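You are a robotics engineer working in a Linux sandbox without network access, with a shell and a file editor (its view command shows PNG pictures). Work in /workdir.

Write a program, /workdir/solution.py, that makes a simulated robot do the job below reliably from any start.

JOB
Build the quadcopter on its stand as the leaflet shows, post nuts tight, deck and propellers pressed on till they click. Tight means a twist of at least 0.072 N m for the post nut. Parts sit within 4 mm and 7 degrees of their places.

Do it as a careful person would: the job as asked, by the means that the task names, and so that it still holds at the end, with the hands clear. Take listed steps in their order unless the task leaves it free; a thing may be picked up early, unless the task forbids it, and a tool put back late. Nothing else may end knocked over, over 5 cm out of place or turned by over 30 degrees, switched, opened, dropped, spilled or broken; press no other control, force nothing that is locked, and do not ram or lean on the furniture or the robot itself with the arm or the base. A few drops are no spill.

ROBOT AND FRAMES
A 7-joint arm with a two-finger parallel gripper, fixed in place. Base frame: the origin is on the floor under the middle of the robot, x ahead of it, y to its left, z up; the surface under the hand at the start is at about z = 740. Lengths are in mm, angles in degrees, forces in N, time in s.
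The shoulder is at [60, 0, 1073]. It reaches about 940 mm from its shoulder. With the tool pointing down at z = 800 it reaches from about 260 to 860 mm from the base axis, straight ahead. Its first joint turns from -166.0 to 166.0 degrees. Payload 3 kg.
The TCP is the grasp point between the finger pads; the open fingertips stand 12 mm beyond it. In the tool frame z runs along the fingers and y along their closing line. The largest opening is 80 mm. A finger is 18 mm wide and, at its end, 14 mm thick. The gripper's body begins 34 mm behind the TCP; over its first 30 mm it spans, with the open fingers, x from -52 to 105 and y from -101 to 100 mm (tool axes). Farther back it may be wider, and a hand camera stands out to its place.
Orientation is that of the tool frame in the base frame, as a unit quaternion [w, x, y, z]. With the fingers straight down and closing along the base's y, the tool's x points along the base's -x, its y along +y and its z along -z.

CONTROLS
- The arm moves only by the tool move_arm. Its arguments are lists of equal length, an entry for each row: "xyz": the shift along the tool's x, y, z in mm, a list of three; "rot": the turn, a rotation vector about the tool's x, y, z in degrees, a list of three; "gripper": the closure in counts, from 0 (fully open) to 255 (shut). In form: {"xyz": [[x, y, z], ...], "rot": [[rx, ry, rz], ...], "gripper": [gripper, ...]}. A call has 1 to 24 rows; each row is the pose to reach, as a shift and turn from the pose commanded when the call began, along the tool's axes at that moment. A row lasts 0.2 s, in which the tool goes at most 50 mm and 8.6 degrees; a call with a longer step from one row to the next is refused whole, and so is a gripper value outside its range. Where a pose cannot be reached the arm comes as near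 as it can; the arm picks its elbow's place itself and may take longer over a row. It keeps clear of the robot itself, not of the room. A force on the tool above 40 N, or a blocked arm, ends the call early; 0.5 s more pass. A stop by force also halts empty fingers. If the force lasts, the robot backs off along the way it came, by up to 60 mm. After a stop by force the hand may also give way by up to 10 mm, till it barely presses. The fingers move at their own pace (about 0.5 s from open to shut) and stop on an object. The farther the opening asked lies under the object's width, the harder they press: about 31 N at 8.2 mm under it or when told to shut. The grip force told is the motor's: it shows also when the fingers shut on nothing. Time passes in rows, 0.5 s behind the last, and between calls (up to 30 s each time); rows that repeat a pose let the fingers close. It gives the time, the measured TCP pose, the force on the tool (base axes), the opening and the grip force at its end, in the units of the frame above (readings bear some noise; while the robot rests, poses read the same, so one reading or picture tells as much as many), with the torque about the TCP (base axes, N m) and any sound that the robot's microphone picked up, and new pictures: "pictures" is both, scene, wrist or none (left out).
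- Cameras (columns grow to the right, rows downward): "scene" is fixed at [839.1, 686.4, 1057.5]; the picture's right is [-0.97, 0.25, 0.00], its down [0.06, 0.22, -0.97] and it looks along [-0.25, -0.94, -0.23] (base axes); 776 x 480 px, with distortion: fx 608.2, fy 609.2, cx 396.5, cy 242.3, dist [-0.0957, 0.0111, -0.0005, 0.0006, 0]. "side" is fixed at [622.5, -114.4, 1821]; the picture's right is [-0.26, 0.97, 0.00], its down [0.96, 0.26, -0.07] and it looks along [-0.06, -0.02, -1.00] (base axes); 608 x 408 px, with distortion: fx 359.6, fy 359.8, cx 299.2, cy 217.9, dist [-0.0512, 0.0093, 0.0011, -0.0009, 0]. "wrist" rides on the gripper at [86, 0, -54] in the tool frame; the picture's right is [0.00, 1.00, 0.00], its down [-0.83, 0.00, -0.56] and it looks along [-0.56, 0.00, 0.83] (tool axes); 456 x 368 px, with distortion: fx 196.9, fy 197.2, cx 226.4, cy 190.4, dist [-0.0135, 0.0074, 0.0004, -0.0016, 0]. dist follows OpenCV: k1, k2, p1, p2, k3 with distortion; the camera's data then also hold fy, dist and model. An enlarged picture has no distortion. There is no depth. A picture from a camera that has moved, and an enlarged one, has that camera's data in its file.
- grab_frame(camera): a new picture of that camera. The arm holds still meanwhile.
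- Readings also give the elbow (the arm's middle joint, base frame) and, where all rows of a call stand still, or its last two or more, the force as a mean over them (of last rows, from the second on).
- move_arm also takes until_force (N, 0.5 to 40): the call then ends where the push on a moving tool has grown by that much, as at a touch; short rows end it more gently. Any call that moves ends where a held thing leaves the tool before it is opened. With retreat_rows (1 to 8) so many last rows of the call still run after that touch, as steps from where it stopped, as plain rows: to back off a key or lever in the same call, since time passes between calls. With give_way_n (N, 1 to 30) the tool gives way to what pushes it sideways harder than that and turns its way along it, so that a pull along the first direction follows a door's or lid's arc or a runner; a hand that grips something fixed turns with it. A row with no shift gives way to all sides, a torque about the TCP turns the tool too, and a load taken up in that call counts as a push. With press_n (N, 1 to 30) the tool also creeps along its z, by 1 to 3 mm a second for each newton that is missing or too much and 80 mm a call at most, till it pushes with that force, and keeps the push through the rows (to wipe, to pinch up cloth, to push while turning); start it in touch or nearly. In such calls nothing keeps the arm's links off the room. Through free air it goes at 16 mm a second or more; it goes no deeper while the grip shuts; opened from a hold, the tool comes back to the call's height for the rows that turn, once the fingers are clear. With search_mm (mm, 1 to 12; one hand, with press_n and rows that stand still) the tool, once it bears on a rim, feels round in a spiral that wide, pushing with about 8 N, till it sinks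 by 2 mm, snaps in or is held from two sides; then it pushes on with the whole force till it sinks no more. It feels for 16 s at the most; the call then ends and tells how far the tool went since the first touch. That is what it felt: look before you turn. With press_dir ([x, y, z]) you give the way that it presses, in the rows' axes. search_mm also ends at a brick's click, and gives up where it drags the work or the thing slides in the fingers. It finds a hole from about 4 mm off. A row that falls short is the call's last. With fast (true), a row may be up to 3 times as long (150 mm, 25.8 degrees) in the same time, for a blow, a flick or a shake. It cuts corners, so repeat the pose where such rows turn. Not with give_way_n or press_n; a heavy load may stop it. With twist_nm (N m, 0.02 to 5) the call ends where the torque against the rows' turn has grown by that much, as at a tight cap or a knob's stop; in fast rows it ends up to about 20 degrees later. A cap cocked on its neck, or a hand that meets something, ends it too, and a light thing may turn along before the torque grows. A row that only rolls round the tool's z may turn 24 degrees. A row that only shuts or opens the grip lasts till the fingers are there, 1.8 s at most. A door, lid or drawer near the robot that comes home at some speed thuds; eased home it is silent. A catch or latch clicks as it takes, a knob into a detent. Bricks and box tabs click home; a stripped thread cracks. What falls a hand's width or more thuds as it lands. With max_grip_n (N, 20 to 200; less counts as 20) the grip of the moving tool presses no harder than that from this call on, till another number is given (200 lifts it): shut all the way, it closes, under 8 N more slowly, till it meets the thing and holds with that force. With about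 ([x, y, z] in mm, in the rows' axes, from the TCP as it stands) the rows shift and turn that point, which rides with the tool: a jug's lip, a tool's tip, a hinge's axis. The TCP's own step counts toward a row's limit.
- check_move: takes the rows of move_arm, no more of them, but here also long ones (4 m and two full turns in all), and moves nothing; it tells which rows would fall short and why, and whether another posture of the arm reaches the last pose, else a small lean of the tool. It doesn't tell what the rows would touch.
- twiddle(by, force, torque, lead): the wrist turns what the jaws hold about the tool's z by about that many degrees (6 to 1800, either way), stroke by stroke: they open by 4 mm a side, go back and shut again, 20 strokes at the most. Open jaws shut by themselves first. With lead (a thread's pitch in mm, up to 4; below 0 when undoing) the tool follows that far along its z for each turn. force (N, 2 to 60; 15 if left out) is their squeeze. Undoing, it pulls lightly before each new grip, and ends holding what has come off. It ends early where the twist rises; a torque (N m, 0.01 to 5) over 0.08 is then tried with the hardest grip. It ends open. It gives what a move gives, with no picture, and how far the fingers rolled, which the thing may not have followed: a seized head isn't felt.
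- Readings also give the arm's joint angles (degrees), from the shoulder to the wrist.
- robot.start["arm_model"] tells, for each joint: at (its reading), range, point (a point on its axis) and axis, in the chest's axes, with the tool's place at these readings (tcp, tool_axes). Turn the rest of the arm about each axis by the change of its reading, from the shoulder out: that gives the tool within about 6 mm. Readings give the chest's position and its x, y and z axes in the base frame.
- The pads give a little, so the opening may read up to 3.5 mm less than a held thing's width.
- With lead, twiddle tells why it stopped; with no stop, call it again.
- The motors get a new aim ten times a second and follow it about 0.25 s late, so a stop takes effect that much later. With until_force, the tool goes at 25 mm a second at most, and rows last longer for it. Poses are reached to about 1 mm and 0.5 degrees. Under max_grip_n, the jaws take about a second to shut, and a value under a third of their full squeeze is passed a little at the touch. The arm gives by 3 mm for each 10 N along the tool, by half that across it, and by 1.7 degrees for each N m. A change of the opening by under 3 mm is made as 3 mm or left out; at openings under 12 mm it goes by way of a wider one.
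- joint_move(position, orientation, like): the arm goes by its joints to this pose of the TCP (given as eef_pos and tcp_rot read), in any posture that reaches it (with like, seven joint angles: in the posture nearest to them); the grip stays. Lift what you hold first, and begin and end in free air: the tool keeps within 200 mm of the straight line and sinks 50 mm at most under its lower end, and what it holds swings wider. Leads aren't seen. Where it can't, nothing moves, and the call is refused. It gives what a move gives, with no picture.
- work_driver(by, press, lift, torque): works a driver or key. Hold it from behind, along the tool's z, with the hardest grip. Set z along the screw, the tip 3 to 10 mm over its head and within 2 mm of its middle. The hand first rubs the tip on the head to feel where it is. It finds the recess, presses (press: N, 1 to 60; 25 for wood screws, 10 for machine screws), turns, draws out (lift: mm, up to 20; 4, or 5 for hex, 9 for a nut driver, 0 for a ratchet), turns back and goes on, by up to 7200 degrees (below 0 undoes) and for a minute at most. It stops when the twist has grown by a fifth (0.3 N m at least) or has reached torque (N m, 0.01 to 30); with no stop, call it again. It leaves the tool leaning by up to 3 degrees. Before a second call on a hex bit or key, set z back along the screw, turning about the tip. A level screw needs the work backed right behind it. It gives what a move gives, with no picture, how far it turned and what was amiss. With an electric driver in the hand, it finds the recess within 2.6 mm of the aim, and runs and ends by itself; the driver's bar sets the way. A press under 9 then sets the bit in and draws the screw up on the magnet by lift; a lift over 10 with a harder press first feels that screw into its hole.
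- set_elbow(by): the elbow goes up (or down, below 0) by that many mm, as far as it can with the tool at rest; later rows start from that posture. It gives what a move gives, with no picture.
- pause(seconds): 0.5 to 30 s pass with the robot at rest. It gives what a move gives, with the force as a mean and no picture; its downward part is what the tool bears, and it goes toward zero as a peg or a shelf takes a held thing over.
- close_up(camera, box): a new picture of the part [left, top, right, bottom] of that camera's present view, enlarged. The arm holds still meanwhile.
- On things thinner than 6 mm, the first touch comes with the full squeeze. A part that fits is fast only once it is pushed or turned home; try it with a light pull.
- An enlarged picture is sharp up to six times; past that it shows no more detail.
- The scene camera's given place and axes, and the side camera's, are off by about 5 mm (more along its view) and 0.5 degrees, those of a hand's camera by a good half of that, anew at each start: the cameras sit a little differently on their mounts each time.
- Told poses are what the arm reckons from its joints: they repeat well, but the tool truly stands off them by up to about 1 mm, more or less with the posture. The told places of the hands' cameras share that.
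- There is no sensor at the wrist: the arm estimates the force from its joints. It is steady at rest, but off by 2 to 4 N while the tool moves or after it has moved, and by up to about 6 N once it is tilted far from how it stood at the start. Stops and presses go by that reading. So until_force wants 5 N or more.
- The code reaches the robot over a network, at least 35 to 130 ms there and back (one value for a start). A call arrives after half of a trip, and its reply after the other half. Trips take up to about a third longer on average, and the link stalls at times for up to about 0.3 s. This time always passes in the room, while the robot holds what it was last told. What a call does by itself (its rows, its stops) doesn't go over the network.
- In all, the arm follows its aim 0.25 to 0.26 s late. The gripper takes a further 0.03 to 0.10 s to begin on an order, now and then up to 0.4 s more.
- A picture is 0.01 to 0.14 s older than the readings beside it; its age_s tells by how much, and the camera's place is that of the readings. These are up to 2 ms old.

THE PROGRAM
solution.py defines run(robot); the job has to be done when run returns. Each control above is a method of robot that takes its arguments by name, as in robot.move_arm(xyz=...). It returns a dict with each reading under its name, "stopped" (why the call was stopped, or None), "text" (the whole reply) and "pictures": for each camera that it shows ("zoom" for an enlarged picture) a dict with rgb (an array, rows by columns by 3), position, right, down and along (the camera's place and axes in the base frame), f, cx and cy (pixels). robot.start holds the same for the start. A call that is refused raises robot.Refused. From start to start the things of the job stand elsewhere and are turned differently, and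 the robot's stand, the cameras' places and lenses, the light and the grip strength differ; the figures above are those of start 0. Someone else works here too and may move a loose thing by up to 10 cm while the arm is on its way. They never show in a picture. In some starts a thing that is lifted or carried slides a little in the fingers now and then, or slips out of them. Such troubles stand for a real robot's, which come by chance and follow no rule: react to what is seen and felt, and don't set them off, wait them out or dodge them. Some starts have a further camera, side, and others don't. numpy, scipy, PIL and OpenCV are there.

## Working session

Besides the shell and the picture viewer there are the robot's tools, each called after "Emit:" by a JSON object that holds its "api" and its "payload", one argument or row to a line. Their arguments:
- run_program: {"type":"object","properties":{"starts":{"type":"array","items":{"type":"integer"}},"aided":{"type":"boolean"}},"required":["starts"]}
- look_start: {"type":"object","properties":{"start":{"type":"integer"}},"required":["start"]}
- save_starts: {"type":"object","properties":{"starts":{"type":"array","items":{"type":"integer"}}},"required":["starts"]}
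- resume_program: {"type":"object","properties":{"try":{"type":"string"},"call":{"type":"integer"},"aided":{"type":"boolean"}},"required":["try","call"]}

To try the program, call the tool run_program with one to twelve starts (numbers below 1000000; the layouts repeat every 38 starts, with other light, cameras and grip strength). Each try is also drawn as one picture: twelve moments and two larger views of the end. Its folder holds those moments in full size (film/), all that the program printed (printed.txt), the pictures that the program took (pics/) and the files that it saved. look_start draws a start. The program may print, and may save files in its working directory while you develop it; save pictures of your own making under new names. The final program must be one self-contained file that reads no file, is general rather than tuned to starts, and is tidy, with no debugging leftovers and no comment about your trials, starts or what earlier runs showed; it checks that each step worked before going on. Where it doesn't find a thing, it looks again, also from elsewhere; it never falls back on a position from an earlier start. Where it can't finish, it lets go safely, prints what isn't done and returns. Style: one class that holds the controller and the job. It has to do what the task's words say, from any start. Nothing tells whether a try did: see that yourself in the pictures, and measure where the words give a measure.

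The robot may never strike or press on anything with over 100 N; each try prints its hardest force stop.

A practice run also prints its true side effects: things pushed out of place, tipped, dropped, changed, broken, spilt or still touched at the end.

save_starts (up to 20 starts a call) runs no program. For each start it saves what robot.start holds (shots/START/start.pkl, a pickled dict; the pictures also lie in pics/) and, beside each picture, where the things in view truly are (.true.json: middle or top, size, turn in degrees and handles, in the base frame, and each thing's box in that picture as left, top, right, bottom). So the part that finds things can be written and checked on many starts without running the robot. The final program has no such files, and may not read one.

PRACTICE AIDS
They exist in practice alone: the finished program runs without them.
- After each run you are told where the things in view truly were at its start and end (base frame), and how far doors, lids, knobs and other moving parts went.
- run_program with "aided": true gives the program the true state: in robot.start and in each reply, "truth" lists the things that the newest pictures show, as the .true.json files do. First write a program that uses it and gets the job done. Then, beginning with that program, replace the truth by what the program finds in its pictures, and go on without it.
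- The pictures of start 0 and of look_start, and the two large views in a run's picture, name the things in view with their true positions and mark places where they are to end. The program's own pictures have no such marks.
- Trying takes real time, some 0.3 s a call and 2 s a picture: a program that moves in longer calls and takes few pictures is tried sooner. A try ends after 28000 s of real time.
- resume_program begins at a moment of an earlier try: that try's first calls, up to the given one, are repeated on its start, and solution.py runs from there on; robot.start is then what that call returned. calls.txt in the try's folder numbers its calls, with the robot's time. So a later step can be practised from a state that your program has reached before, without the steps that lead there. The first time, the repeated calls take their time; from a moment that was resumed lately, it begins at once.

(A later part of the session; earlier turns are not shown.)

View /tmp/a.png

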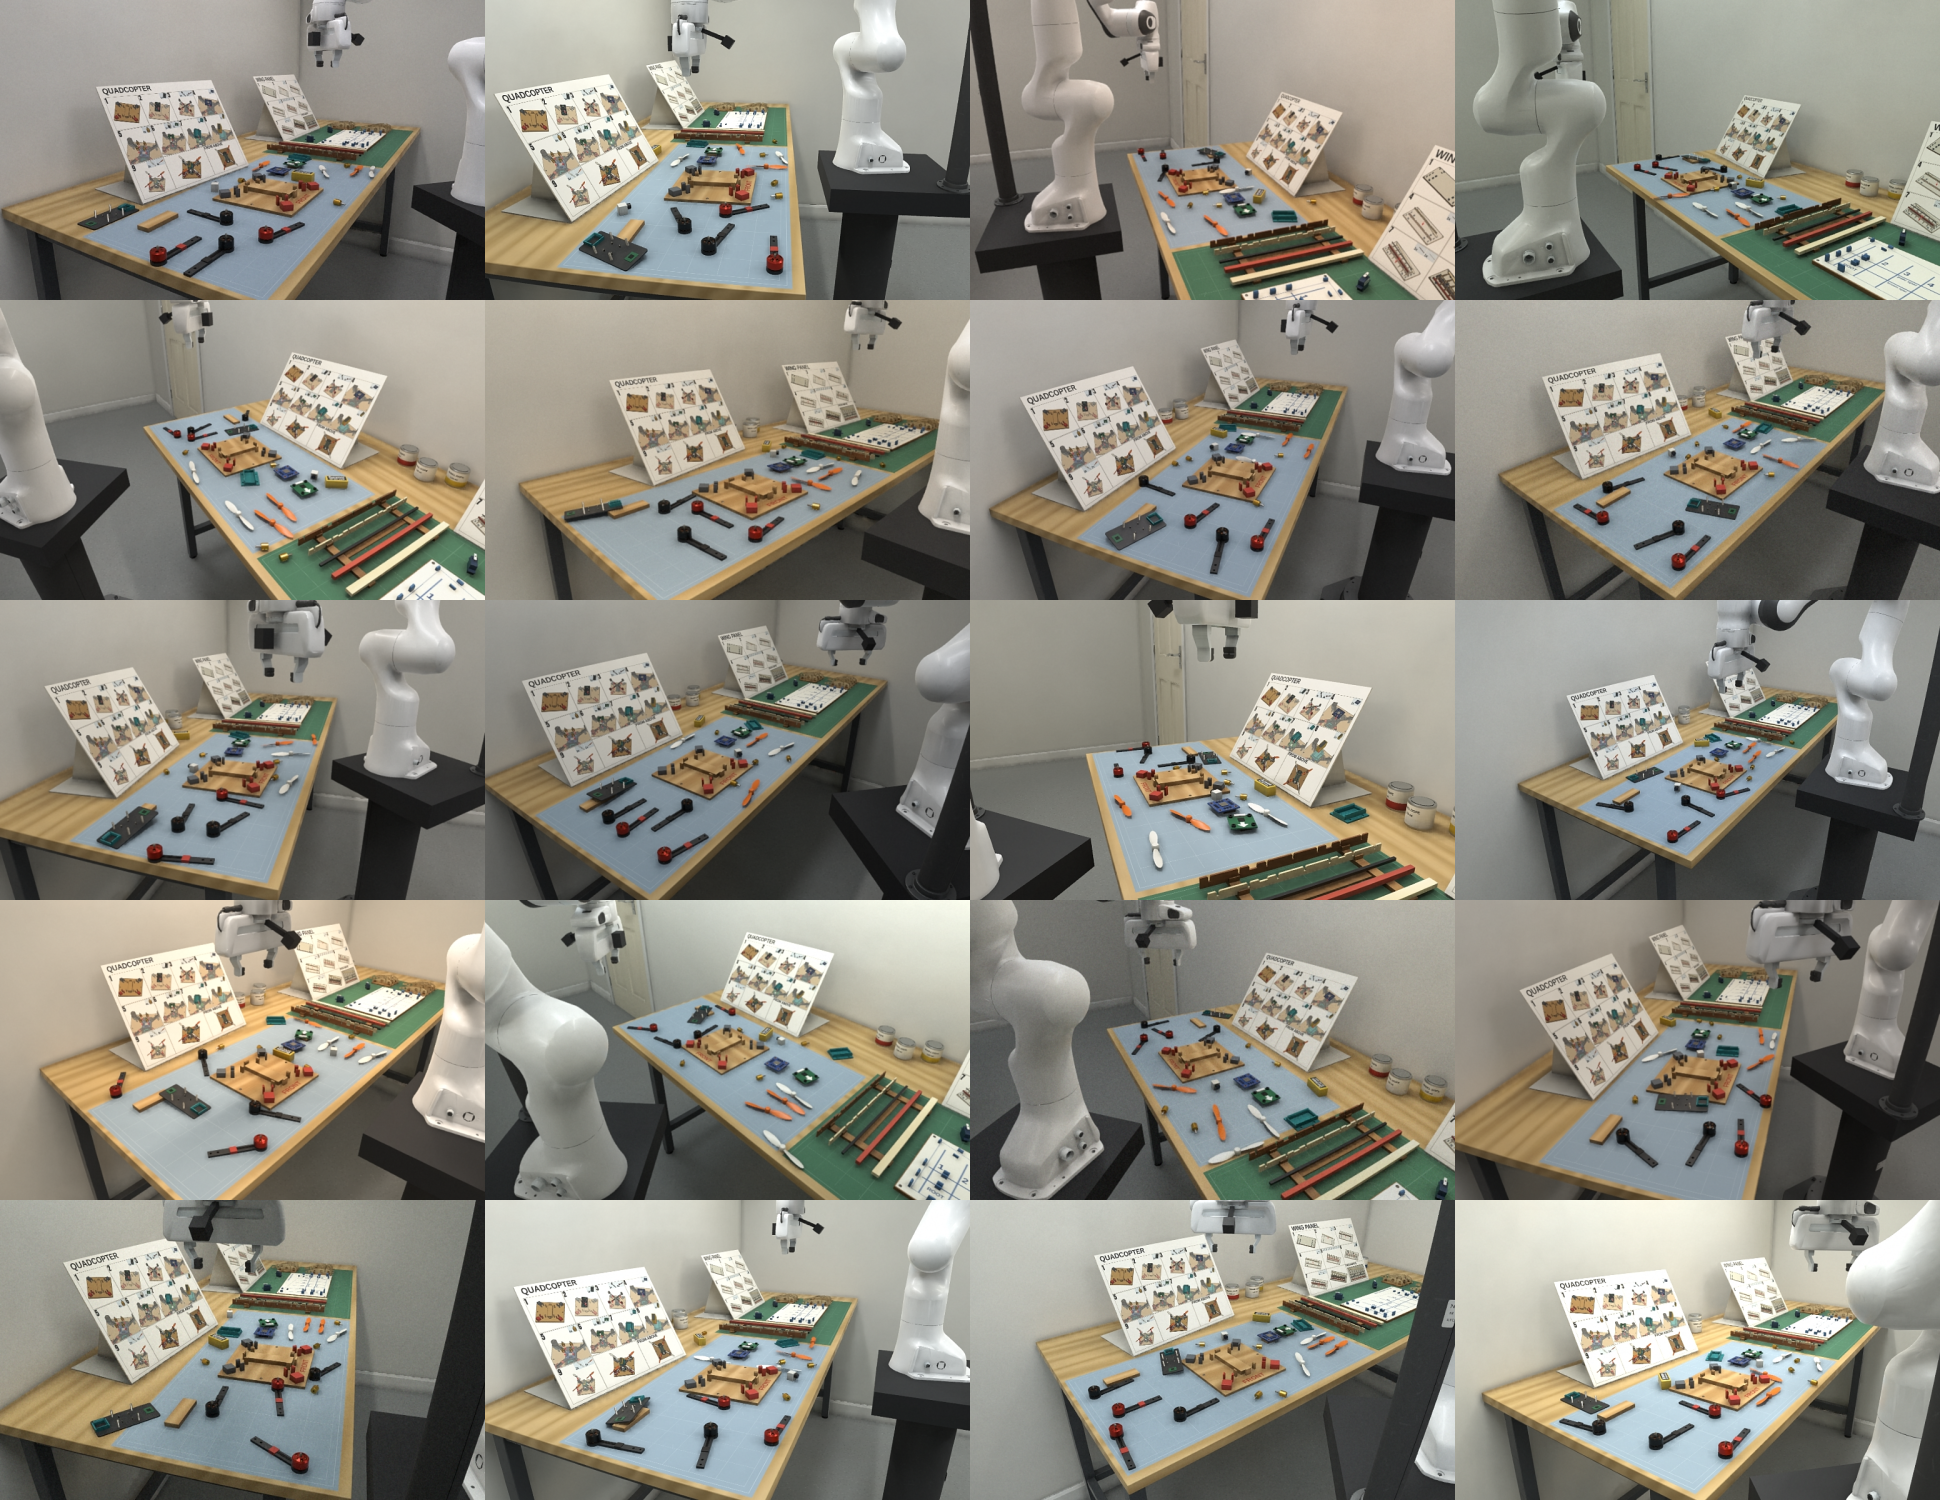

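```bash
cd /workdir; cat > /tmp/m.py <<'EOF'
import pickle, numpy as np, cv2, json,glob, collections
ims=[]
D=collections.defaultdict(list)
for s in range(20):
    d=pickle.load(open(f'shots/{s}/start.pkl','rb'))
    T={}
    for f in glob.glob(f'shots/{s}/pics/*.true.json'):
        for t in json.load(open(f))['things']:
            T[(t['name'],tuple(t['centre']))]=t
    for t in T.values():
        D[t['name']].append((s,t))
    print(s,len(T),end='; ')
    ims.append(d['pictures']['side']['rgb'][:,:,::-1])
print()
for n,L in D.items():
    print(n, L[0][1]['size'], set(k for s,t in L for k in t))
    print('   ', ' '.join(f"{s}:t{t['tilt']},z{t['foot_top_z'][0]:.0f}-{t['foot_top_z'][1]:.0f},r{np.hypot(t['centre'][0]-60,t['centre'][1]):.0f}" for s,t in L))
cv2.imwrite('/tmp/a.png',np.vstack([np.hstack(ims[i*3:i*3+3]) for i in range(3)]))
EOF
python3 /tmp/m.py
```

```text
0 16; 1 16; 2 16; 3 16; 4 16; 5 16; 6 16; 7 16; 8 16; 9 16; 10 16; 11 16; 12 16; 13 16; 14 16; 15 16; 16 16; 17 16; 18 16; 19 16; 
frame plate [56.0, 124.0, 19.0] {'foot_top_z', 'tilt', 'box', 'yaw', 'name', 'size', 'centre'}
    0:t0,z740-759,r881 1:t13,z740-771,r773 2:t0,z750-769,r664 3:t9,z740-776,r883 4:t0,z740-759,r684 5:t7,z740-771,r798 6:t14,z740-772,r847 7:t0,z740-759,r562 8:t8,z740-776,r735 9:t8,z740-777,r794 10:t0,z740-759,r777 11:t0,z740-759,r700 12:t5,z740-771,r609 13:t6,z740-774,r728 14:t0,z740-759,r827 15:t7,z740-769,r615 16:t0,z740-759,r677 17:t12,z740-776,r793 18:t9,z740-768,r654 19:t0,z740-759,r687
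red motor arm [119.0, 28.0, 31.0] {'foot_top_z', 'tilt', 'box', 'yaw', 'name', 'size', 'centre'}
    0:t0,z740-771,r750 0:t0,z740-771,r546 1:t0,z740-771,r478 1:t0,z740-771,r584 2:t0,z740-771,r572 2:t0,z740-771,r528 3:t0,z740-771,r725 3:t0,z740-771,r666 4:t0,z740-771,r544 4:t0,z740-771,r503 5:t0,z740-771,r534 5:t0,z740-771,r424 6:t0,z740-771,r693 6:t0,z740-771,r619 7:t0,z740-771,r848 7:t0,z740-771,r670 8:t0,z740-771,r687 8:t0,z740-771,r483 9:t0,z740-771,r699 9:t0,z740-771,r601 10:t0,z740-771,r775 10:t0,z740-771,r563 11:t0,z740-771,r436 11:t0,z740-771,r656 12:t0,z740-771,r793 12:t0,z740-771,r501 13:t0,z740-771,r805 13:t0,z740-771,r613 14:t0,z740-771,r580 14:t0,z740-771,r464 15:t0,z740-771,r444 15:t0,z740-771,r572 16:t0,z740-771,r414 16:t0,z740-771,r379 17:t0,z740-771,r615 17:t0,z740-771,r546 18:t0,z740-771,r646 18:t0,z740-771,r645 19:t0,z740-771,r298 19:t0,z740-771,r447
black motor arm [119.0, 28.0, 31.0] {'foot_top_z', 'tilt', 'box', 'yaw', 'name', 'size', 'centre'}
    0:t0,z740-771,r705 0:t0,z740-771,r670 1:t0,z740-771,r600 1:t0,z740-771,r612 2:t0,z740-771,r557 2:t0,z740-771,r368 3:t0,z740-771,r889 3:t0,z740-771,r780 4:t0,z740-771,r585 4:t0,z740-771,r802 5:t0,z740-771,r562 5:t0,z740-771,r617 6:t0,z740-771,r731 6:t0,z740-771,r769 7:t0,z740-771,r712 7:t0,z740-771,r769 8:t0,z740-771,r551 8:t0,z740-771,r618 9:t0,z740-771,r622 9:t0,z740-771,r738 10:t0,z740-771,r701 10:t0,z740-771,r675 11:t0,z740-771,r572 11:t0,z740-771,r794 12:t0,z740-771,r404 12:t0,z740-771,r615 13:t0,z740-771,r521 13:t0,z740-771,r619 14:t0,z740-771,r661 14:t0,z740-771,r624 15:t0,z740-771,r653 15:t0,z740-771,r764 16:t0,z740-771,r406 16:t0,z740-771,r526 17:t0,z740-771,r695 17:t0,z740-771,r838 18:t0,z740-771,r510 18:t0,z740-771,r736 19:t0,z740-771,r418 19:t0,z740-771,r609
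power board [54.0, 54.0, 5.0] {'foot_top_z', 'tilt', 'box', 'yaw', 'name', 'size', 'centre'}
    0:t0,z750-755,r534 1:t0,z750-755,r456 2:t0,z750-755,r456 3:t0,z750-755,r601 4:t0,z750-755,r655 5:t0,z750-755,r460 6:t0,z750-755,r530 7:t0,z750-755,r475 8:t0,z750-755,r473 9:t0,z750-755,r620 10:t0,z750-755,r523 11:t0,z750-755,r466 12:t0,z750-755,r445 13:t0,z750-755,r563 14:t0,z750-755,r468 15:t0,z750-755,r532 16:t0,z750-755,r676 17:t0,z750-755,r513 18:t0,z750-755,r526 19:t0,z750-755,r661
autopilot board [54.0, 54.0, 7.0] {'foot_top_z', 'tilt', 'box', 'yaw', 'name', 'size', 'centre'}
    0:t0,z750-757,r522 1:t0,z750-757,r452 2:t0,z750-757,r473 3:t0,z750-757,r603 4:t0,z750-757,r680 5:t0,z750-757,r460 6:t0,z750-757,r507 7:t0,z750-757,r458 8:t0,z750-757,r485 9:t0,z750-757,r623 10:t0,z750-757,r516 11:t0,z750-757,r443 12:t0,z750-757,r473 13:t0,z750-757,r586 14:t0,z750-757,r477 15:t0,z750-757,r530 16:t0,z750-757,r733 17:t0,z750-757,r503 18:t0,z750-757,r536 19:t0,z750-757,r716
flight camera [19.0, 28.0, 22.0] {'foot_top_z', 'tilt', 'box', 'yaw', 'name', 'size', 'centre'}
    0:t0,z740-762,r666 1:t0,z740-762,r699 2:t0,z740-762,r595 3:t0,z740-762,r623 4:t0,z740-762,r726 5:t0,z740-762,r553 6:t0,z740-762,r600 7:t0,z740-762,r651 8:t0,z740-762,r569 9:t0,z740-762,r536 10:t0,z740-762,r545 11:t0,z740-762,r598 12:t0,z740-762,r338 13:t0,z740-762,r677 14:t0,z740-762,r383 15:t0,z740-762,r516 16:t0,z740-762,r873 17:t0,z740-762,r374 18:t0,z740-762,r613 19:t0,z740-762,r627
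small battery [26.0, 60.0, 26.0] {'foot_top_z', 'tilt', 'box', 'yaw', 'name', 'size', 'centre'}
    0:t0,z740-766,r451 1:t0,z740-766,r642 2:t0,z740-766,r535 3:t0,z740-766,r697 4:t0,z740-766,r774 5:t0,z740-766,r627 6:t0,z740-766,r612 7:t0,z740-766,r658 8:t0,z740-766,r717 9:t0,z740-766,r798 10:t0,z740-766,r666 11:t0,z740-766,r563 12:t0,z740-766,r432 13:t0,z740-766,r681 14:t0,z740-766,r624 15:t0,z740-766,r677 16:t0,z740-766,r700 17:t0,z740-766,r679 18:t0,z740-766,r654 19:t0,z740-766,r616
post nut [14.0, 14.0, 28.0] {'foot_top_z', 'tilt', 'box', 'yaw', 'name', 'size', 'centre'}
    0:t90,z740-754,r390 0:t90,z740-754,r428 0:t90,z740-754,r372 0:t81,z740-759,r605 1:t90,z740-754,r320 1:t90,z740-754,r286 1:t90,z740-754,r375 1:t90,z740-754,r315 2:t90,z740-754,r396 2:t90,z737-757,r390 2:t90,z740-754,r315 2:t90,z740-754,r685 3:t90,z740-754,r647 3:t90,z740-754,r567 3:t90,z740-754,r668 3:t90,z740-754,r727 4:t90,z740-754,r428 4:t90,z740-754,r627 4:t90,z740-754,r573 4:t90,z740-754,r638 5:t90,z740-754,r309 5:t90,z740-754,r328 5:t90,z740-754,r421 5:t90,z740-754,r610 6:t90,z740-754,r554 6:t90,z740-754,r668 6:t90,z740-754,r390 6:t90,z740-754,r709 7:t90,z740-754,r369 7:t90,z740-754,r562 7:t90,z740-754,r589 7:t90,z740-754,r602 8:t90,z740-754,r560 8:t90,z740-754,r324 8:t90,z740-754,r642 8:t90,z740-754,r355 9:t85,z740-757,r472 9:t90,z738-755,r487 9:t90,z740-754,r692 9:t90,z740-754,r395 10:t90,z740-754,r628 10:t90,z740-754,r684 10:t90,z740-754,r633 10:t90,z740-754,r591 11:t90,z740-754,r330 11:t90,z740-754,r307 11:t90,z740-754,r358 11:t90,z740-754,r456 12:t90,z740-754,r397 12:t90,z738-755,r342 12:t90,z740-754,r621 12:t90,z740-754,r511 13:t90,z740-754,r414 13:t90,z740-754,r726 13:t90,z740-754,r487 13:t90,z737-757,r668 14:t90,z740-754,r224 14:t90,z740-754,r281 14:t90,z740-754,r630 14:t90,z740-754,r602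 15:t90,z740-754,r465 15:t90,z740-754,r533 15:t90,z740-754,r587 15:t90,z740-754,r714 16:t90,z740-754,r661 16:t90,z740-754,r366 16:t90,z740-754,r526 16:t90,z740-754,r653 17:t90,z740-754,r296 17:t90,z740-754,r443 17:t90,z740-754,r714 17:t90,z740-754,r387 18:t90,z740-754,r337 18:t90,z740-754,r386 18:t90,z740-754,r641 18:t90,z740-754,r507 19:t90,z740-754,r649 19:t90,z740-754,r557 19:t90,z740-754,r789 19:t90,z740-754,r470
battery deck [52.0, 68.0, 16.0] {'foot_top_z', 'tilt', 'box', 'yaw', 'name', 'size', 'centre'}
    0:t0,z740-756,r560 1:t0,z740-756,r544 2:t0,z740-756,r582 3:t0,z740-756,r623 4:t0,z740-756,r545 5:t0,z740-756,r488 6:t0,z740-756,r609 7:t0,z740-756,r443 8:t0,z740-756,r545 9:t0,z740-756,r647 10:t0,z740-756,r755 11:t0,z740-756,r561 12:t0,z740-756,r627 13:t0,z740-756,r768 14:t0,z740-756,r529 15:t0,z740-756,r431 16:t0,z740-756,r747 17:t0,z740-756,r404 18:t0,z740-756,r556 19:t0,z740-756,r739
orange propeller [127.0, 15.0, 14.0] {'foot_top_z', 'tilt', 'box', 'yaw', 'name', 'size', 'centre'}
    0:t0,z740-754,r343 1:t0,z740-754,r284 2:t0,z740-754,r256 3:t1,z739-755,r436 4:t0,z740-754,r587 5:t0,z740-754,r337 6:t0,z740-754,r287 7:t0,z740-754,r510 8:t0,z740-754,r378 9:t0,z740-754,r442 10:t0,z740-754,r431 11:t0,z740-754,r383 12:t0,z740-754,r316 13:t0,z740-754,r417 14:t0,z740-754,r293 15:t0,z740-754,r344 16:t0,z740-754,r658 17:t0,z740-754,r351 18:t0,z740-754,r383 19:t0,z740-754,r543
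white propeller [127.0, 15.0, 14.0] {'foot_top_z', 'tilt', 'box', 'yaw', 'name', 'size', 'centre'}
    0:t0,z740-754,r304 1:t0,z740-754,r230 2:t0,z740-754,r262 3:t0,z740-754,r424 4:t0,z740-754,r505 5:t0,z740-754,r266 6:t25,z740-759,r474 7:t0,z740-754,r298 8:t0,z740-754,r330 9:t0,z740-754,r452 10:t0,z740-754,r333 11:t0,z740-754,r278 12:t0,z740-754,r261 13:t0,z740-754,r402 14:t0,z740-754,r369 15:t0,z740-754,r293 16:t0,z740-754,r575 17:t0,z740-754,r395 18:t0,z740-754,r356 19:t0,z740-754,r623
```

View /tmp/a.png

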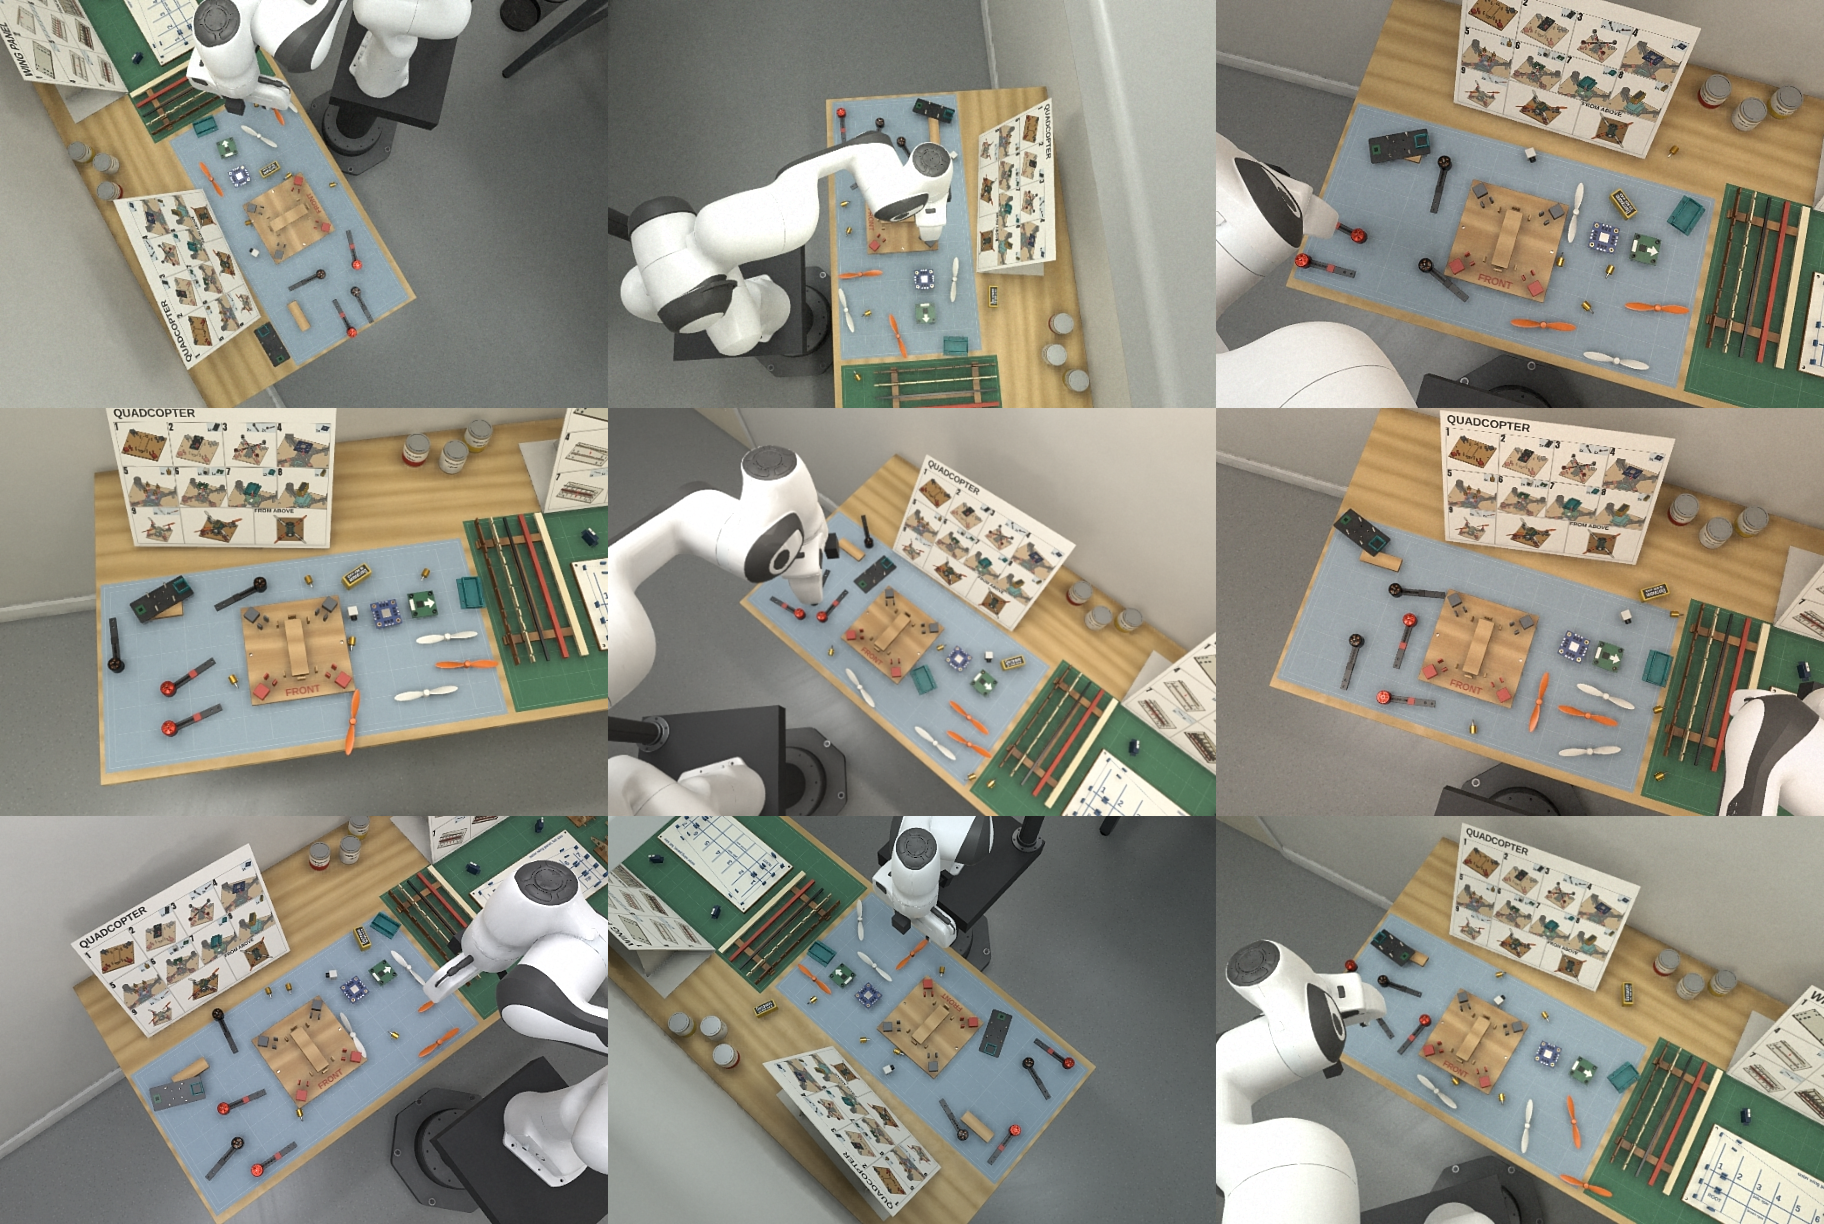

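```bash
mkdir -p /workdir/dev; cd /workdir; cat > dev/lib.py <<'EOF'
import numpy as np, cv2, pickle, time
from scipy.spatial.transform import Rotation as Rot
def qmat(q): return Rot.from_quat([q[1],q[2],q[3],q[0]]).as_matrix()
def rz(a): return Rot.from_euler('z',a,degrees=True).as_matrix()
def ry(a): return Rot.from_euler('y',a,degrees=True).as_matrix()
def rx(a): return Rot.from_euler('x',a,degrees=True).as_matrix()
DOWN=np.diag([-1.,1,-1])
class D:
    def __init__(s,robot):
        s.r=robot; s.last=robot.start; s.g=int(round((80-robot.start['gripper_width'])/80*255)); s.g=max(0,s.g)
        s.p,s.R=s.meas(); s.log=[]
    def meas(s): return np.array(s.last['eef_pos'],float),qmat(s.last['tcp_rot'])
    def go(s,p,R=None,g=None,step=40,hold=0,**kw):
        p=np.array(p,float); R=s.R if R is None else R
        if g is not None: s.g=g
        while True:
            d=s.R.T@(p-s.p); w=Rot.from_matrix(s.R.T@R).as_rotvec(degrees=True)
            n=max(1,int(np.ceil(max(np.linalg.norm(d)/step,np.linalg.norm(w)/8))))
            m=min(n,24-hold); f=[(i+1)/n for i in range(m)]; f+=[f[-1]]*hold
            s.last=s.r.move_arm(xyz=[(d*k).tolist() for k in f],rot=[(w*k).tolist() for k in f],gripper=[s.g]*len(f),**kw)
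            s.p=s.p+s.R@d*f[-1]; s.R=s.R@Rot.from_rotvec(w*f[-1],degrees=True).as_matrix()
            if s.last['stopped']: print('STOP',s.last['text']); s.p,s.R=s.meas(); break
            if m==n: break
        pm,Rm=s.meas()
        print('go',np.round(p,1),'err',np.round(pm-p,2),np.round(Rot.from_matrix(R.T@Rm).as_rotvec(degrees=True),2),'q',s.last['joint angles'],'F',s.last['wrist_force'],'w',s.last['gripper_width'])
        return s.last
    def shot(s,tag,cam='wrist',box=None):
        r=s.r.grab_frame(camera=cam) if box is None else s.r.close_up(camera=cam,box=[int(b) for b in box])
        pic=list(r['pictures'].values())[0]
        s.log.append(dict(tag=tag,pic=pic,last={k:v for k,v in s.last.items() if k!='pictures'},keys=list(r)))
        return pic
    def save(s,name='log.pkl'): pickle.dump(s.log,open(name,'wb'))
EOF
cat > solution.py <<'EOF'
import sys,os,time
print(os.getcwd(), os.listdir('.'), os.cpu_count())
sys.path.insert(0,'/workdir/dev')
from lib import *
def run(robot):
    d=D(robot)
    t=time.time()
    d.go([520,-100,1000],rz(-14)@DOWN)
    print(d.last['text'])
    print(time.time()-t)
    d.shot('hand_y','scene',[340,20,640,260]); print(time.time()-t)
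    d.shot('w'); print(time.time()-t)
    d.shot('wz',box=[152,123,304,245]); print(time.time()-t, d.log[-1]['keys'], {k:v for k,v in d.log[-1]['pic'].items() if k!='rgb'}, d.log[-1]['pic']['rgb'].shape)
    d.shot('wz2',box=[0,123,456,245]); print(time.time()-t,d.log[-1]['pic']['rgb'].shape,d.log[-1]['pic']['f'])
    d.shot('wz3',box=[0,0,456,368]); print(time.time()-t,d.log[-1]['pic']['rgb'].shape,d.log[-1]['pic']['f'])
    d.go([520,-100,1000],rz(76)@DOWN)
    d.shot('hand_x','scene',[340,20,640,260])
    d.go([520,-100,1000],rz(166)@DOWN)
    d.shot('hand_y2','scene',[340,20,640,260])
    d.save()
EOF
```

```text
(no output)
```

Emit:
{"api": "run_program", "payload": {
  "starts": [0]
}}

```text
start 0: the program ran to its end; ended at 9 s after 10 calls; force stops 0; side effects: none; picture: runs/003_start0/film.png
truly, at the start (base frame, mm): frame plate middle [934.0, -111.0, 749.0], turned -45.0 degrees; red motor arm middle [806.0, 75.0, 755.0], turned 43.0 degrees; red motor arm middle [604.0, 51.0, 755.0], turned 28.0 degrees; black motor arm middle [755.0, 119.0, 755.0], turned -137.0 degrees; black motor arm middle [727.0, -58.0, 755.0], turned 130.0 degrees; power board middle [478.0, -332.0, 752.0], turned -138.0 degrees; autopilot board middle [404.0, -392.0, 753.0], turned -56.0 degrees; flight camera middle [685.0, -231.0, 751.0], turned -16.0 degrees; small battery middle [436.0, -249.0, 753.0], turned -135.0 degrees; post nut middle [241.0, -345.0, 747.0], turned 19.0 degrees; post nut middle [442.0, -194.0, 747.0], turned 142.0 degrees; post nut middle [428.0, -51.0, 747.0], turned -59.0 degrees; post nut middle [603.0, -266.0, 749.0], turned -73.0 degrees; battery deck middle [352.0, -478.0, 748.0], turned -143.0 degrees; orange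 propeller middle [245.0, -289.0, 747.0], turned 44.0 degrees; white propeller middle [205.0, -267.0, 747.0], turned -125.0 degrees
truly, at the end (base frame, mm): frame plate middle [934.0, -111.0, 749.0], turned -45.0 degrees; red motor arm middle [806.0, 75.0, 755.0], turned 43.0 degrees; red motor arm middle [604.0, 51.0, 755.0], turned 28.0 degrees; black motor arm middle [755.0, 119.0, 755.0], turned -137.0 degrees; black motor arm middle [727.0, -58.0, 755.0], turned 130.0 degrees; power board middle [478.0, -332.0, 752.0], turned -138.0 degrees; autopilot board middle [404.0, -392.0, 753.0], turned -56.0 degrees; flight camera middle [685.0, -231.0, 751.0], turned -16.0 degrees; small battery middle [436.0, -249.0, 753.0], turned -135.0 degrees; post nut middle [241.0, -345.0, 747.0], turned 19.0 degrees; post nut middle [442.0, -194.0, 747.0], turned 142.0 degrees; post nut middle [428.0, -51.0, 747.0], turned -59.0 degrees; post nut middle [603.0, -266.0, 749.0], turned -73.0 degrees; battery deck middle [352.0, -478.0, 748.0], turned -143.0 degrees; orange propeller middle [245.0, -289.0, 747.0], turned 44.0 degrees; white propeller middle [205.0, -267.0, 747.0], turned -125.0 degrees
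/workdir/runs/003_start0 ['.link', 'solution.py', 'printed.txt', 'pics'] 2
go [ 520. -100. 1000.] err [-0.1  0.7  0. ] [0.01 0.11 0.01] q [21.3, -9.2, -33.2, 138.7, -6.7, 49.4, 6.8] F [-1.0, -0.3, -0.7] w 80.1
clock: 2.2
eef_pos: [519.9, -99.3, 1000.0]
tcp_rot: [-0.001, 0.122, 0.993, 0.0]
wrist_force: [-1.0, -0.3, -0.7]
torque: [0.07, -0.01, -0.17]
gripper_width: 80.1
grasp_force: 0.1
joint angles: [21.3, -9.2, -33.2, 138.7, -6.7, 49.4, 6.8]
elbow: [93.2, -36.0, 1396.2]
joints allow a turn about the tool's z of: [110.0, -250.0]
chest position: [0.1, 0.2, 1073.0]
chest axes: [[1.0, 0.0001, 0.0], [-0.0001, 1.0, 0.0], [0.0, 0.0, 1.0]]
0.9492712020874023
2.3675296306610107
2.9320998191833496
3.444608449935913 ['stopped', 'text', '2.99 times; it has an f, cx and cy of its own', 'pictures'] {'position': array([ 435.7,  -79.2, 1054.1]), 'right': array([2.422e-01, 9.702e-01, 2.000e-04]), 'down': array([ 0.8041, -0.2009,  0.5595]), 'along': array([ 0.5428, -0.1353, -0.8289]), 'f': 588.8, 'cx': 222.6, 'cy': 205.6, 'age_s': 0.029} (373, 456, 3)
3.942727565765381 (373, 456, 3) 196.0
4.440191745758057 (373, 456, 3) 196.0
go [ 520. -100. 1000.] err [-0.1  0.3 -0.4] [ 0.02  0.16 -0.1 ] q [31.7, -10.6, -43.5, 138.7, -9.8, 49.5, -81.0] F [-1.0, 0.6, -0.8] w 80.1
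go [ 520. -100. 1000.] err [-0.2  0.5 -0.1] [-0.23  0.03  0.01] q [43.7, -13.6, -55.2, 138.5, -14.8, 50.3, -167.1] F [0.2, 0.4, -1.0] w 80.1
```

```bash
cd /workdir/runs/003_start0; ls . pics; python3 -c "
import pickle,cv2,numpy as np
L=pickle.load(open('log.pkl','rb'))
g=lambda t:[l['pic']['rgb'][:,:,::-1] for l in L if l['tag']==t][0]
a=np.hstack([g('hand_y')[:,100:700],g('hand_x')[:,100:700],g('hand_y2')[:,100:700]])
b=np.hstack([cv2.copyMakeBorder(g('w'),0,5,0,0,0),g('wz'),g('wz3')]); b=cv2.copyMakeBorder(b,0,0,0,a.shape[1]-b.shape[1],0)
cv2.imwrite('/tmp/a.png',np.vstack([a,b]))"
```

```text
.:
calls.txt
film
film.png
log.pkl
pics
printed.txt
solution.py

pics:
000_scene.json
000_scene.png
000_side.json
000_side.png
000_wrist.json
000_wrist.png
002_zoom.json
002_zoom.png
003_wrist.json
003_wrist.png
004_zoom.json
004_zoom.png
005_zoom.json
005_zoom.png
006_zoom.json
006_zoom.png
009_zoom.json
009_zoom.png
011_zoom.json
011_zoom.png
```

View /tmp/a.png

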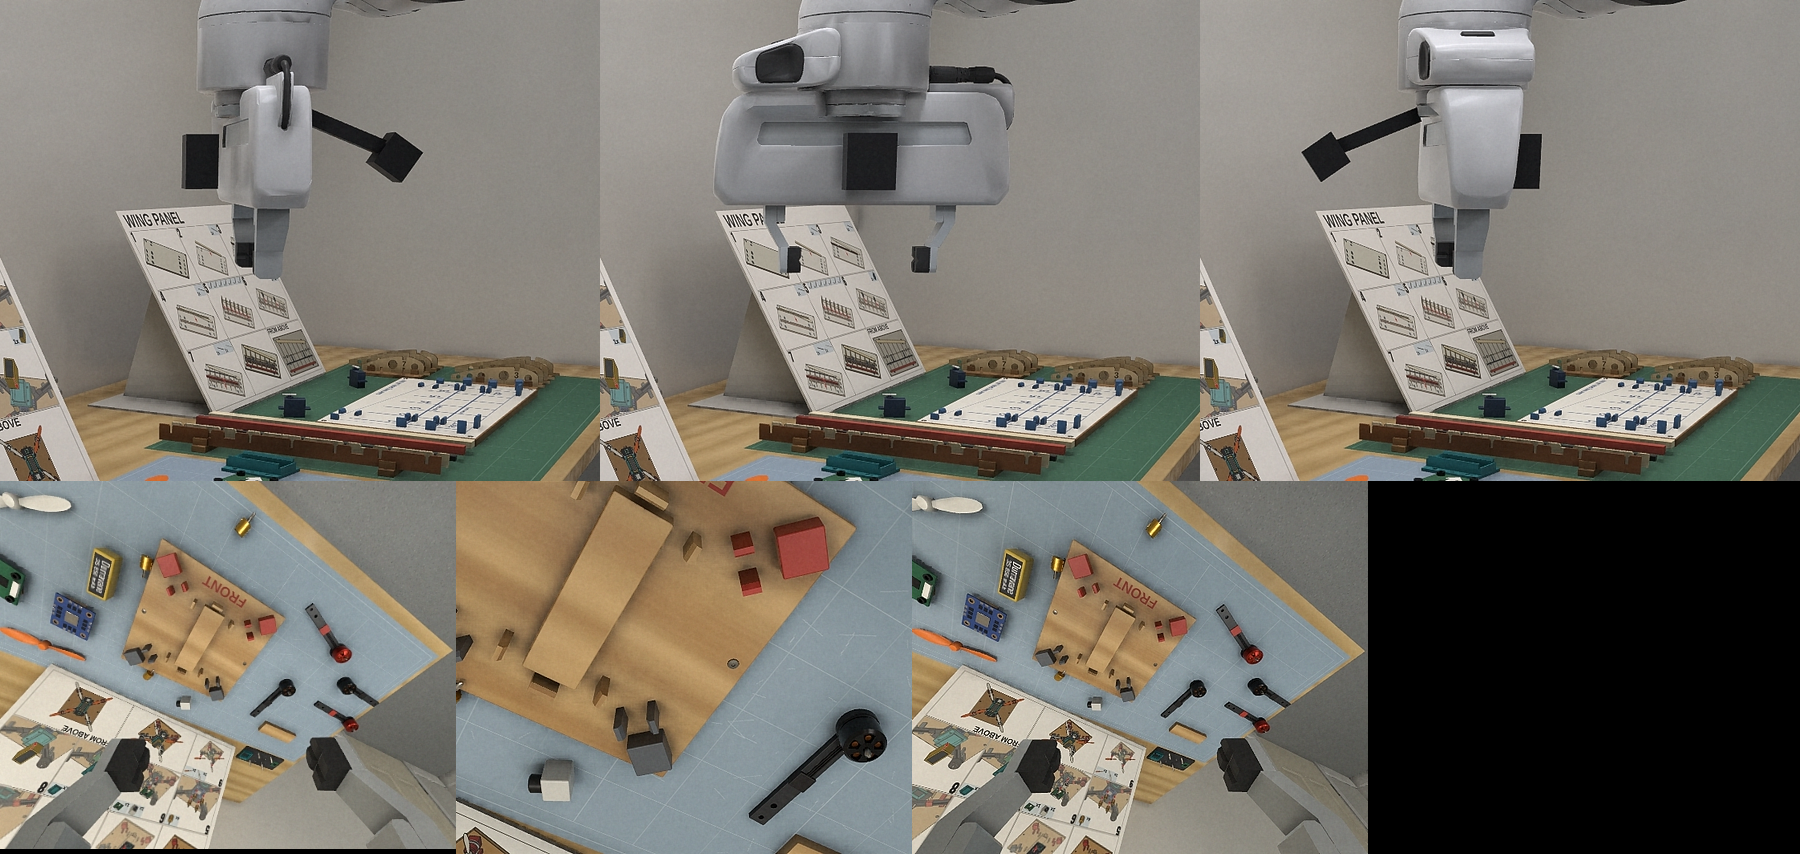

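```bash
cd /workdir; cat >> dev/lib.py <<'EOF'
def proj(pic,P):
    P=np.atleast_2d(np.asarray(P,float)); M=np.array([pic['right'],pic['down'],pic['along']]); c=(P-pic['position'])@M.T
    x=c[:,0]/c[:,2]; y=c[:,1]/c[:,2]
    if 'dist' in pic:
        k1,k2,p1,p2,k3=pic['dist']; r=x*x+y*y; k=1+k1*r+k2*r*r+k3*r**3
        x,y=x*k+2*p1*x*y+p2*(r+2*x*x),y*k+p1*(r+2*y*y)+2*p2*x*y
    return np.c_[pic['f']*x+pic['cx'],pic.get('fy',pic['f'])*y+pic['cy']]
def ortho(pic,c,half,res,z,yaw=0):
    hx,hy=(half,half) if np.isscalar(half) else half
    X,Y=np.meshgrid(np.arange(-hx,hx+1e-6,res),-np.arange(-hy,hy+1e-6,res))
    P=np.c_[X.ravel(),Y.ravel(),0*X.ravel()]@rz(yaw).T+[c[0],c[1],z]
    uv=proj(pic,P).astype(np.float32).reshape(*X.shape,2)
    return cv2.remap(pic['rgb'],uv[...,0],uv[...,1],cv2.INTER_CUBIC)
CAMP=np.array([86.,0,-54]); WP=dict(position=CAMP,right=[0,1,0],down=[-.828,0,-.561],along=[-.561,0,.828],f=197,cx=226.4,cy=190.4)
def view(d,tag,P,yaw,dist,size,off=34,tilt=0):
    "camera looks at P, off degrees from the tool axis"
    R=rz(yaw)@DOWN@ry(tilt); t=CAMP+dist*np.array([-np.sin(np.radians(off)),0,np.cos(np.radians(off))])
    p=np.array(P)-R@t
    d.go(p,R)
    u,v=proj(WP,t)[0]; h=max(197*size/2/dist/np.cos(np.radians(off-34))**1.5,30.5); w=h*456/373
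    u=np.clip(u,w,456-w); v=np.clip(v,h,368-h)
    return d.shot(tag,box=[u-w,v-h,u+w,v+h])
EOF
python3 - <<'EOF'
import sys; sys.path.insert(0,'dev')
from lib import *
import json
d=pickle.load(open('shots/7/start.pkl','rb'))
im=ortho(d['pictures']['side'],(450,350),500,1,750)
cv2.imwrite('/tmp/a.png',im[:,:,::-1])
for t in json.load(open('shots/7/pics/000_side.true.json'))['things']: print(t['name'],t['centre'],t['yaw'])
EOF
```

```text
frame plate [356.0, 478.0, 749.0] 111.0
red motor arm [568.0, 679.0, 755.0] -177.0
red motor arm [297.0, 627.0, 755.0] 94.0
black motor arm [380.0, 636.0, 755.0] -109.0
black motor arm [605.0, 542.0, 755.0] 72.0
power board [508.0, 157.0, 752.0] -92.0
autopilot board [513.0, 65.0, 753.0] 0.0
flight camera [619.0, 334.0, 751.0] -110.0
small battery [718.0, -22.0, 753.0] 69.0
post nut [323.0, 259.0, 747.0] -145.0
post nut [620.0, 52.0, 747.0] 171.0
post nut [601.0, 234.0, 747.0] -43.0
post nut [568.0, 323.0, 747.0] -73.0
battery deck [502.0, -27.0, 748.0] -174.0
orange propeller [570.0, 13.0, 747.0] -91.0
white propeller [358.0, -15.0, 747.0] 46.0
```

View /tmp/a.png

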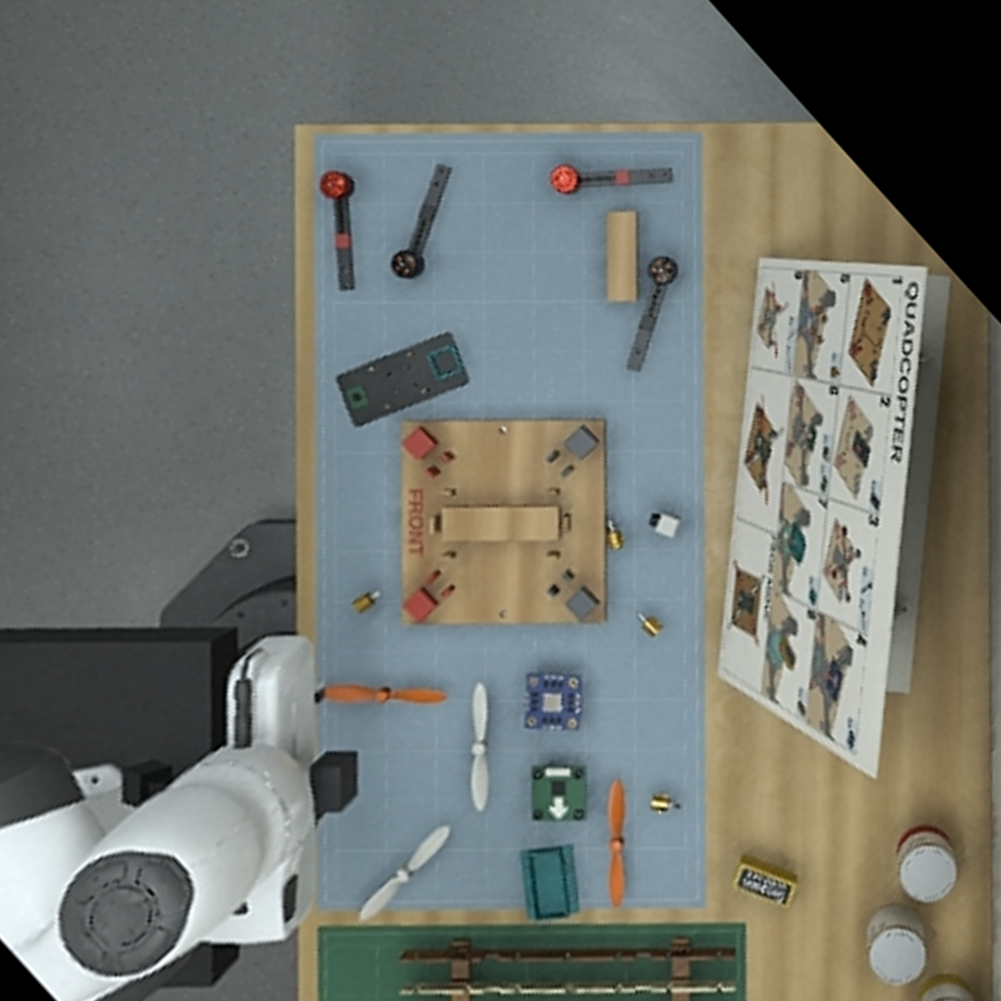

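```bash
cd /workdir; cat > solution.py <<'EOF'
import sys,os,time
sys.path.insert(0,'/workdir/dev')
from lib import *
def run(robot):
    d=D(robot)
    S=np.array([456,328,760.])
    def hop():
        d.go([d.p[0],d.p[1],max(d.p[2],900)])
    for yaw,tilt in [(-70,0),(-30,0),(0,0),(45,0),(90,0),(135,0),(180,0),(225,0),(180,20),(90,20),(0,20),(0,-20)]:
        view(d,'stand',S,yaw,270,260,off=20,tilt=tilt)
        if yaw in (0,90,180,-70) and tilt==0:
            for dx,dy in [(55,55),(-55,55),(55,-55),(-55,-55)]:
                u,v=proj(d.log[-1]['pic']|dict(f=197,cx=226.4,cy=190.4),S+[dx,dy,0])[0]
                d.shot('standq',box=[u-55,max(0,v-45),u+55,max(0,v-45)+90])
    for tag,P,size,yaws in [('plate',(356,478,745),140,(-40,21,111,201)),('armr',(297,627,750),140,(4,94,184)),('armb',(380,636,750),140,(-19,71,161)),
        ('power',(508,157,752),80,(-2,88,178)),('auto',(513,65,753),80,(0,90,180)),('deck',(502,-27,748),100,(-84,6,96,186)),('prop',(429,104,747),140,(0,90)),('nut',(323,259,747),50,(-55,35,125)),
        ('cam',(619,334,751),50,(-20,70)),('bat',(718,-22,753),80,(-21,69))]:
        hop()
        for yaw in yaws:
            view(d,tag,P,yaw,170,size,off=25)
            if size>100:
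                u,v=proj(d.log[-1]['pic']|dict(f=197,cx=226.4,cy=190.4),P)[0]
                d.shot(tag+'c',box=[u-45,v-37,u+45,v+37])
        view(d,tag+'top',P,yaws[-1],190,size,off=0)
    d.save()
EOF
```

```text
(no output)
```

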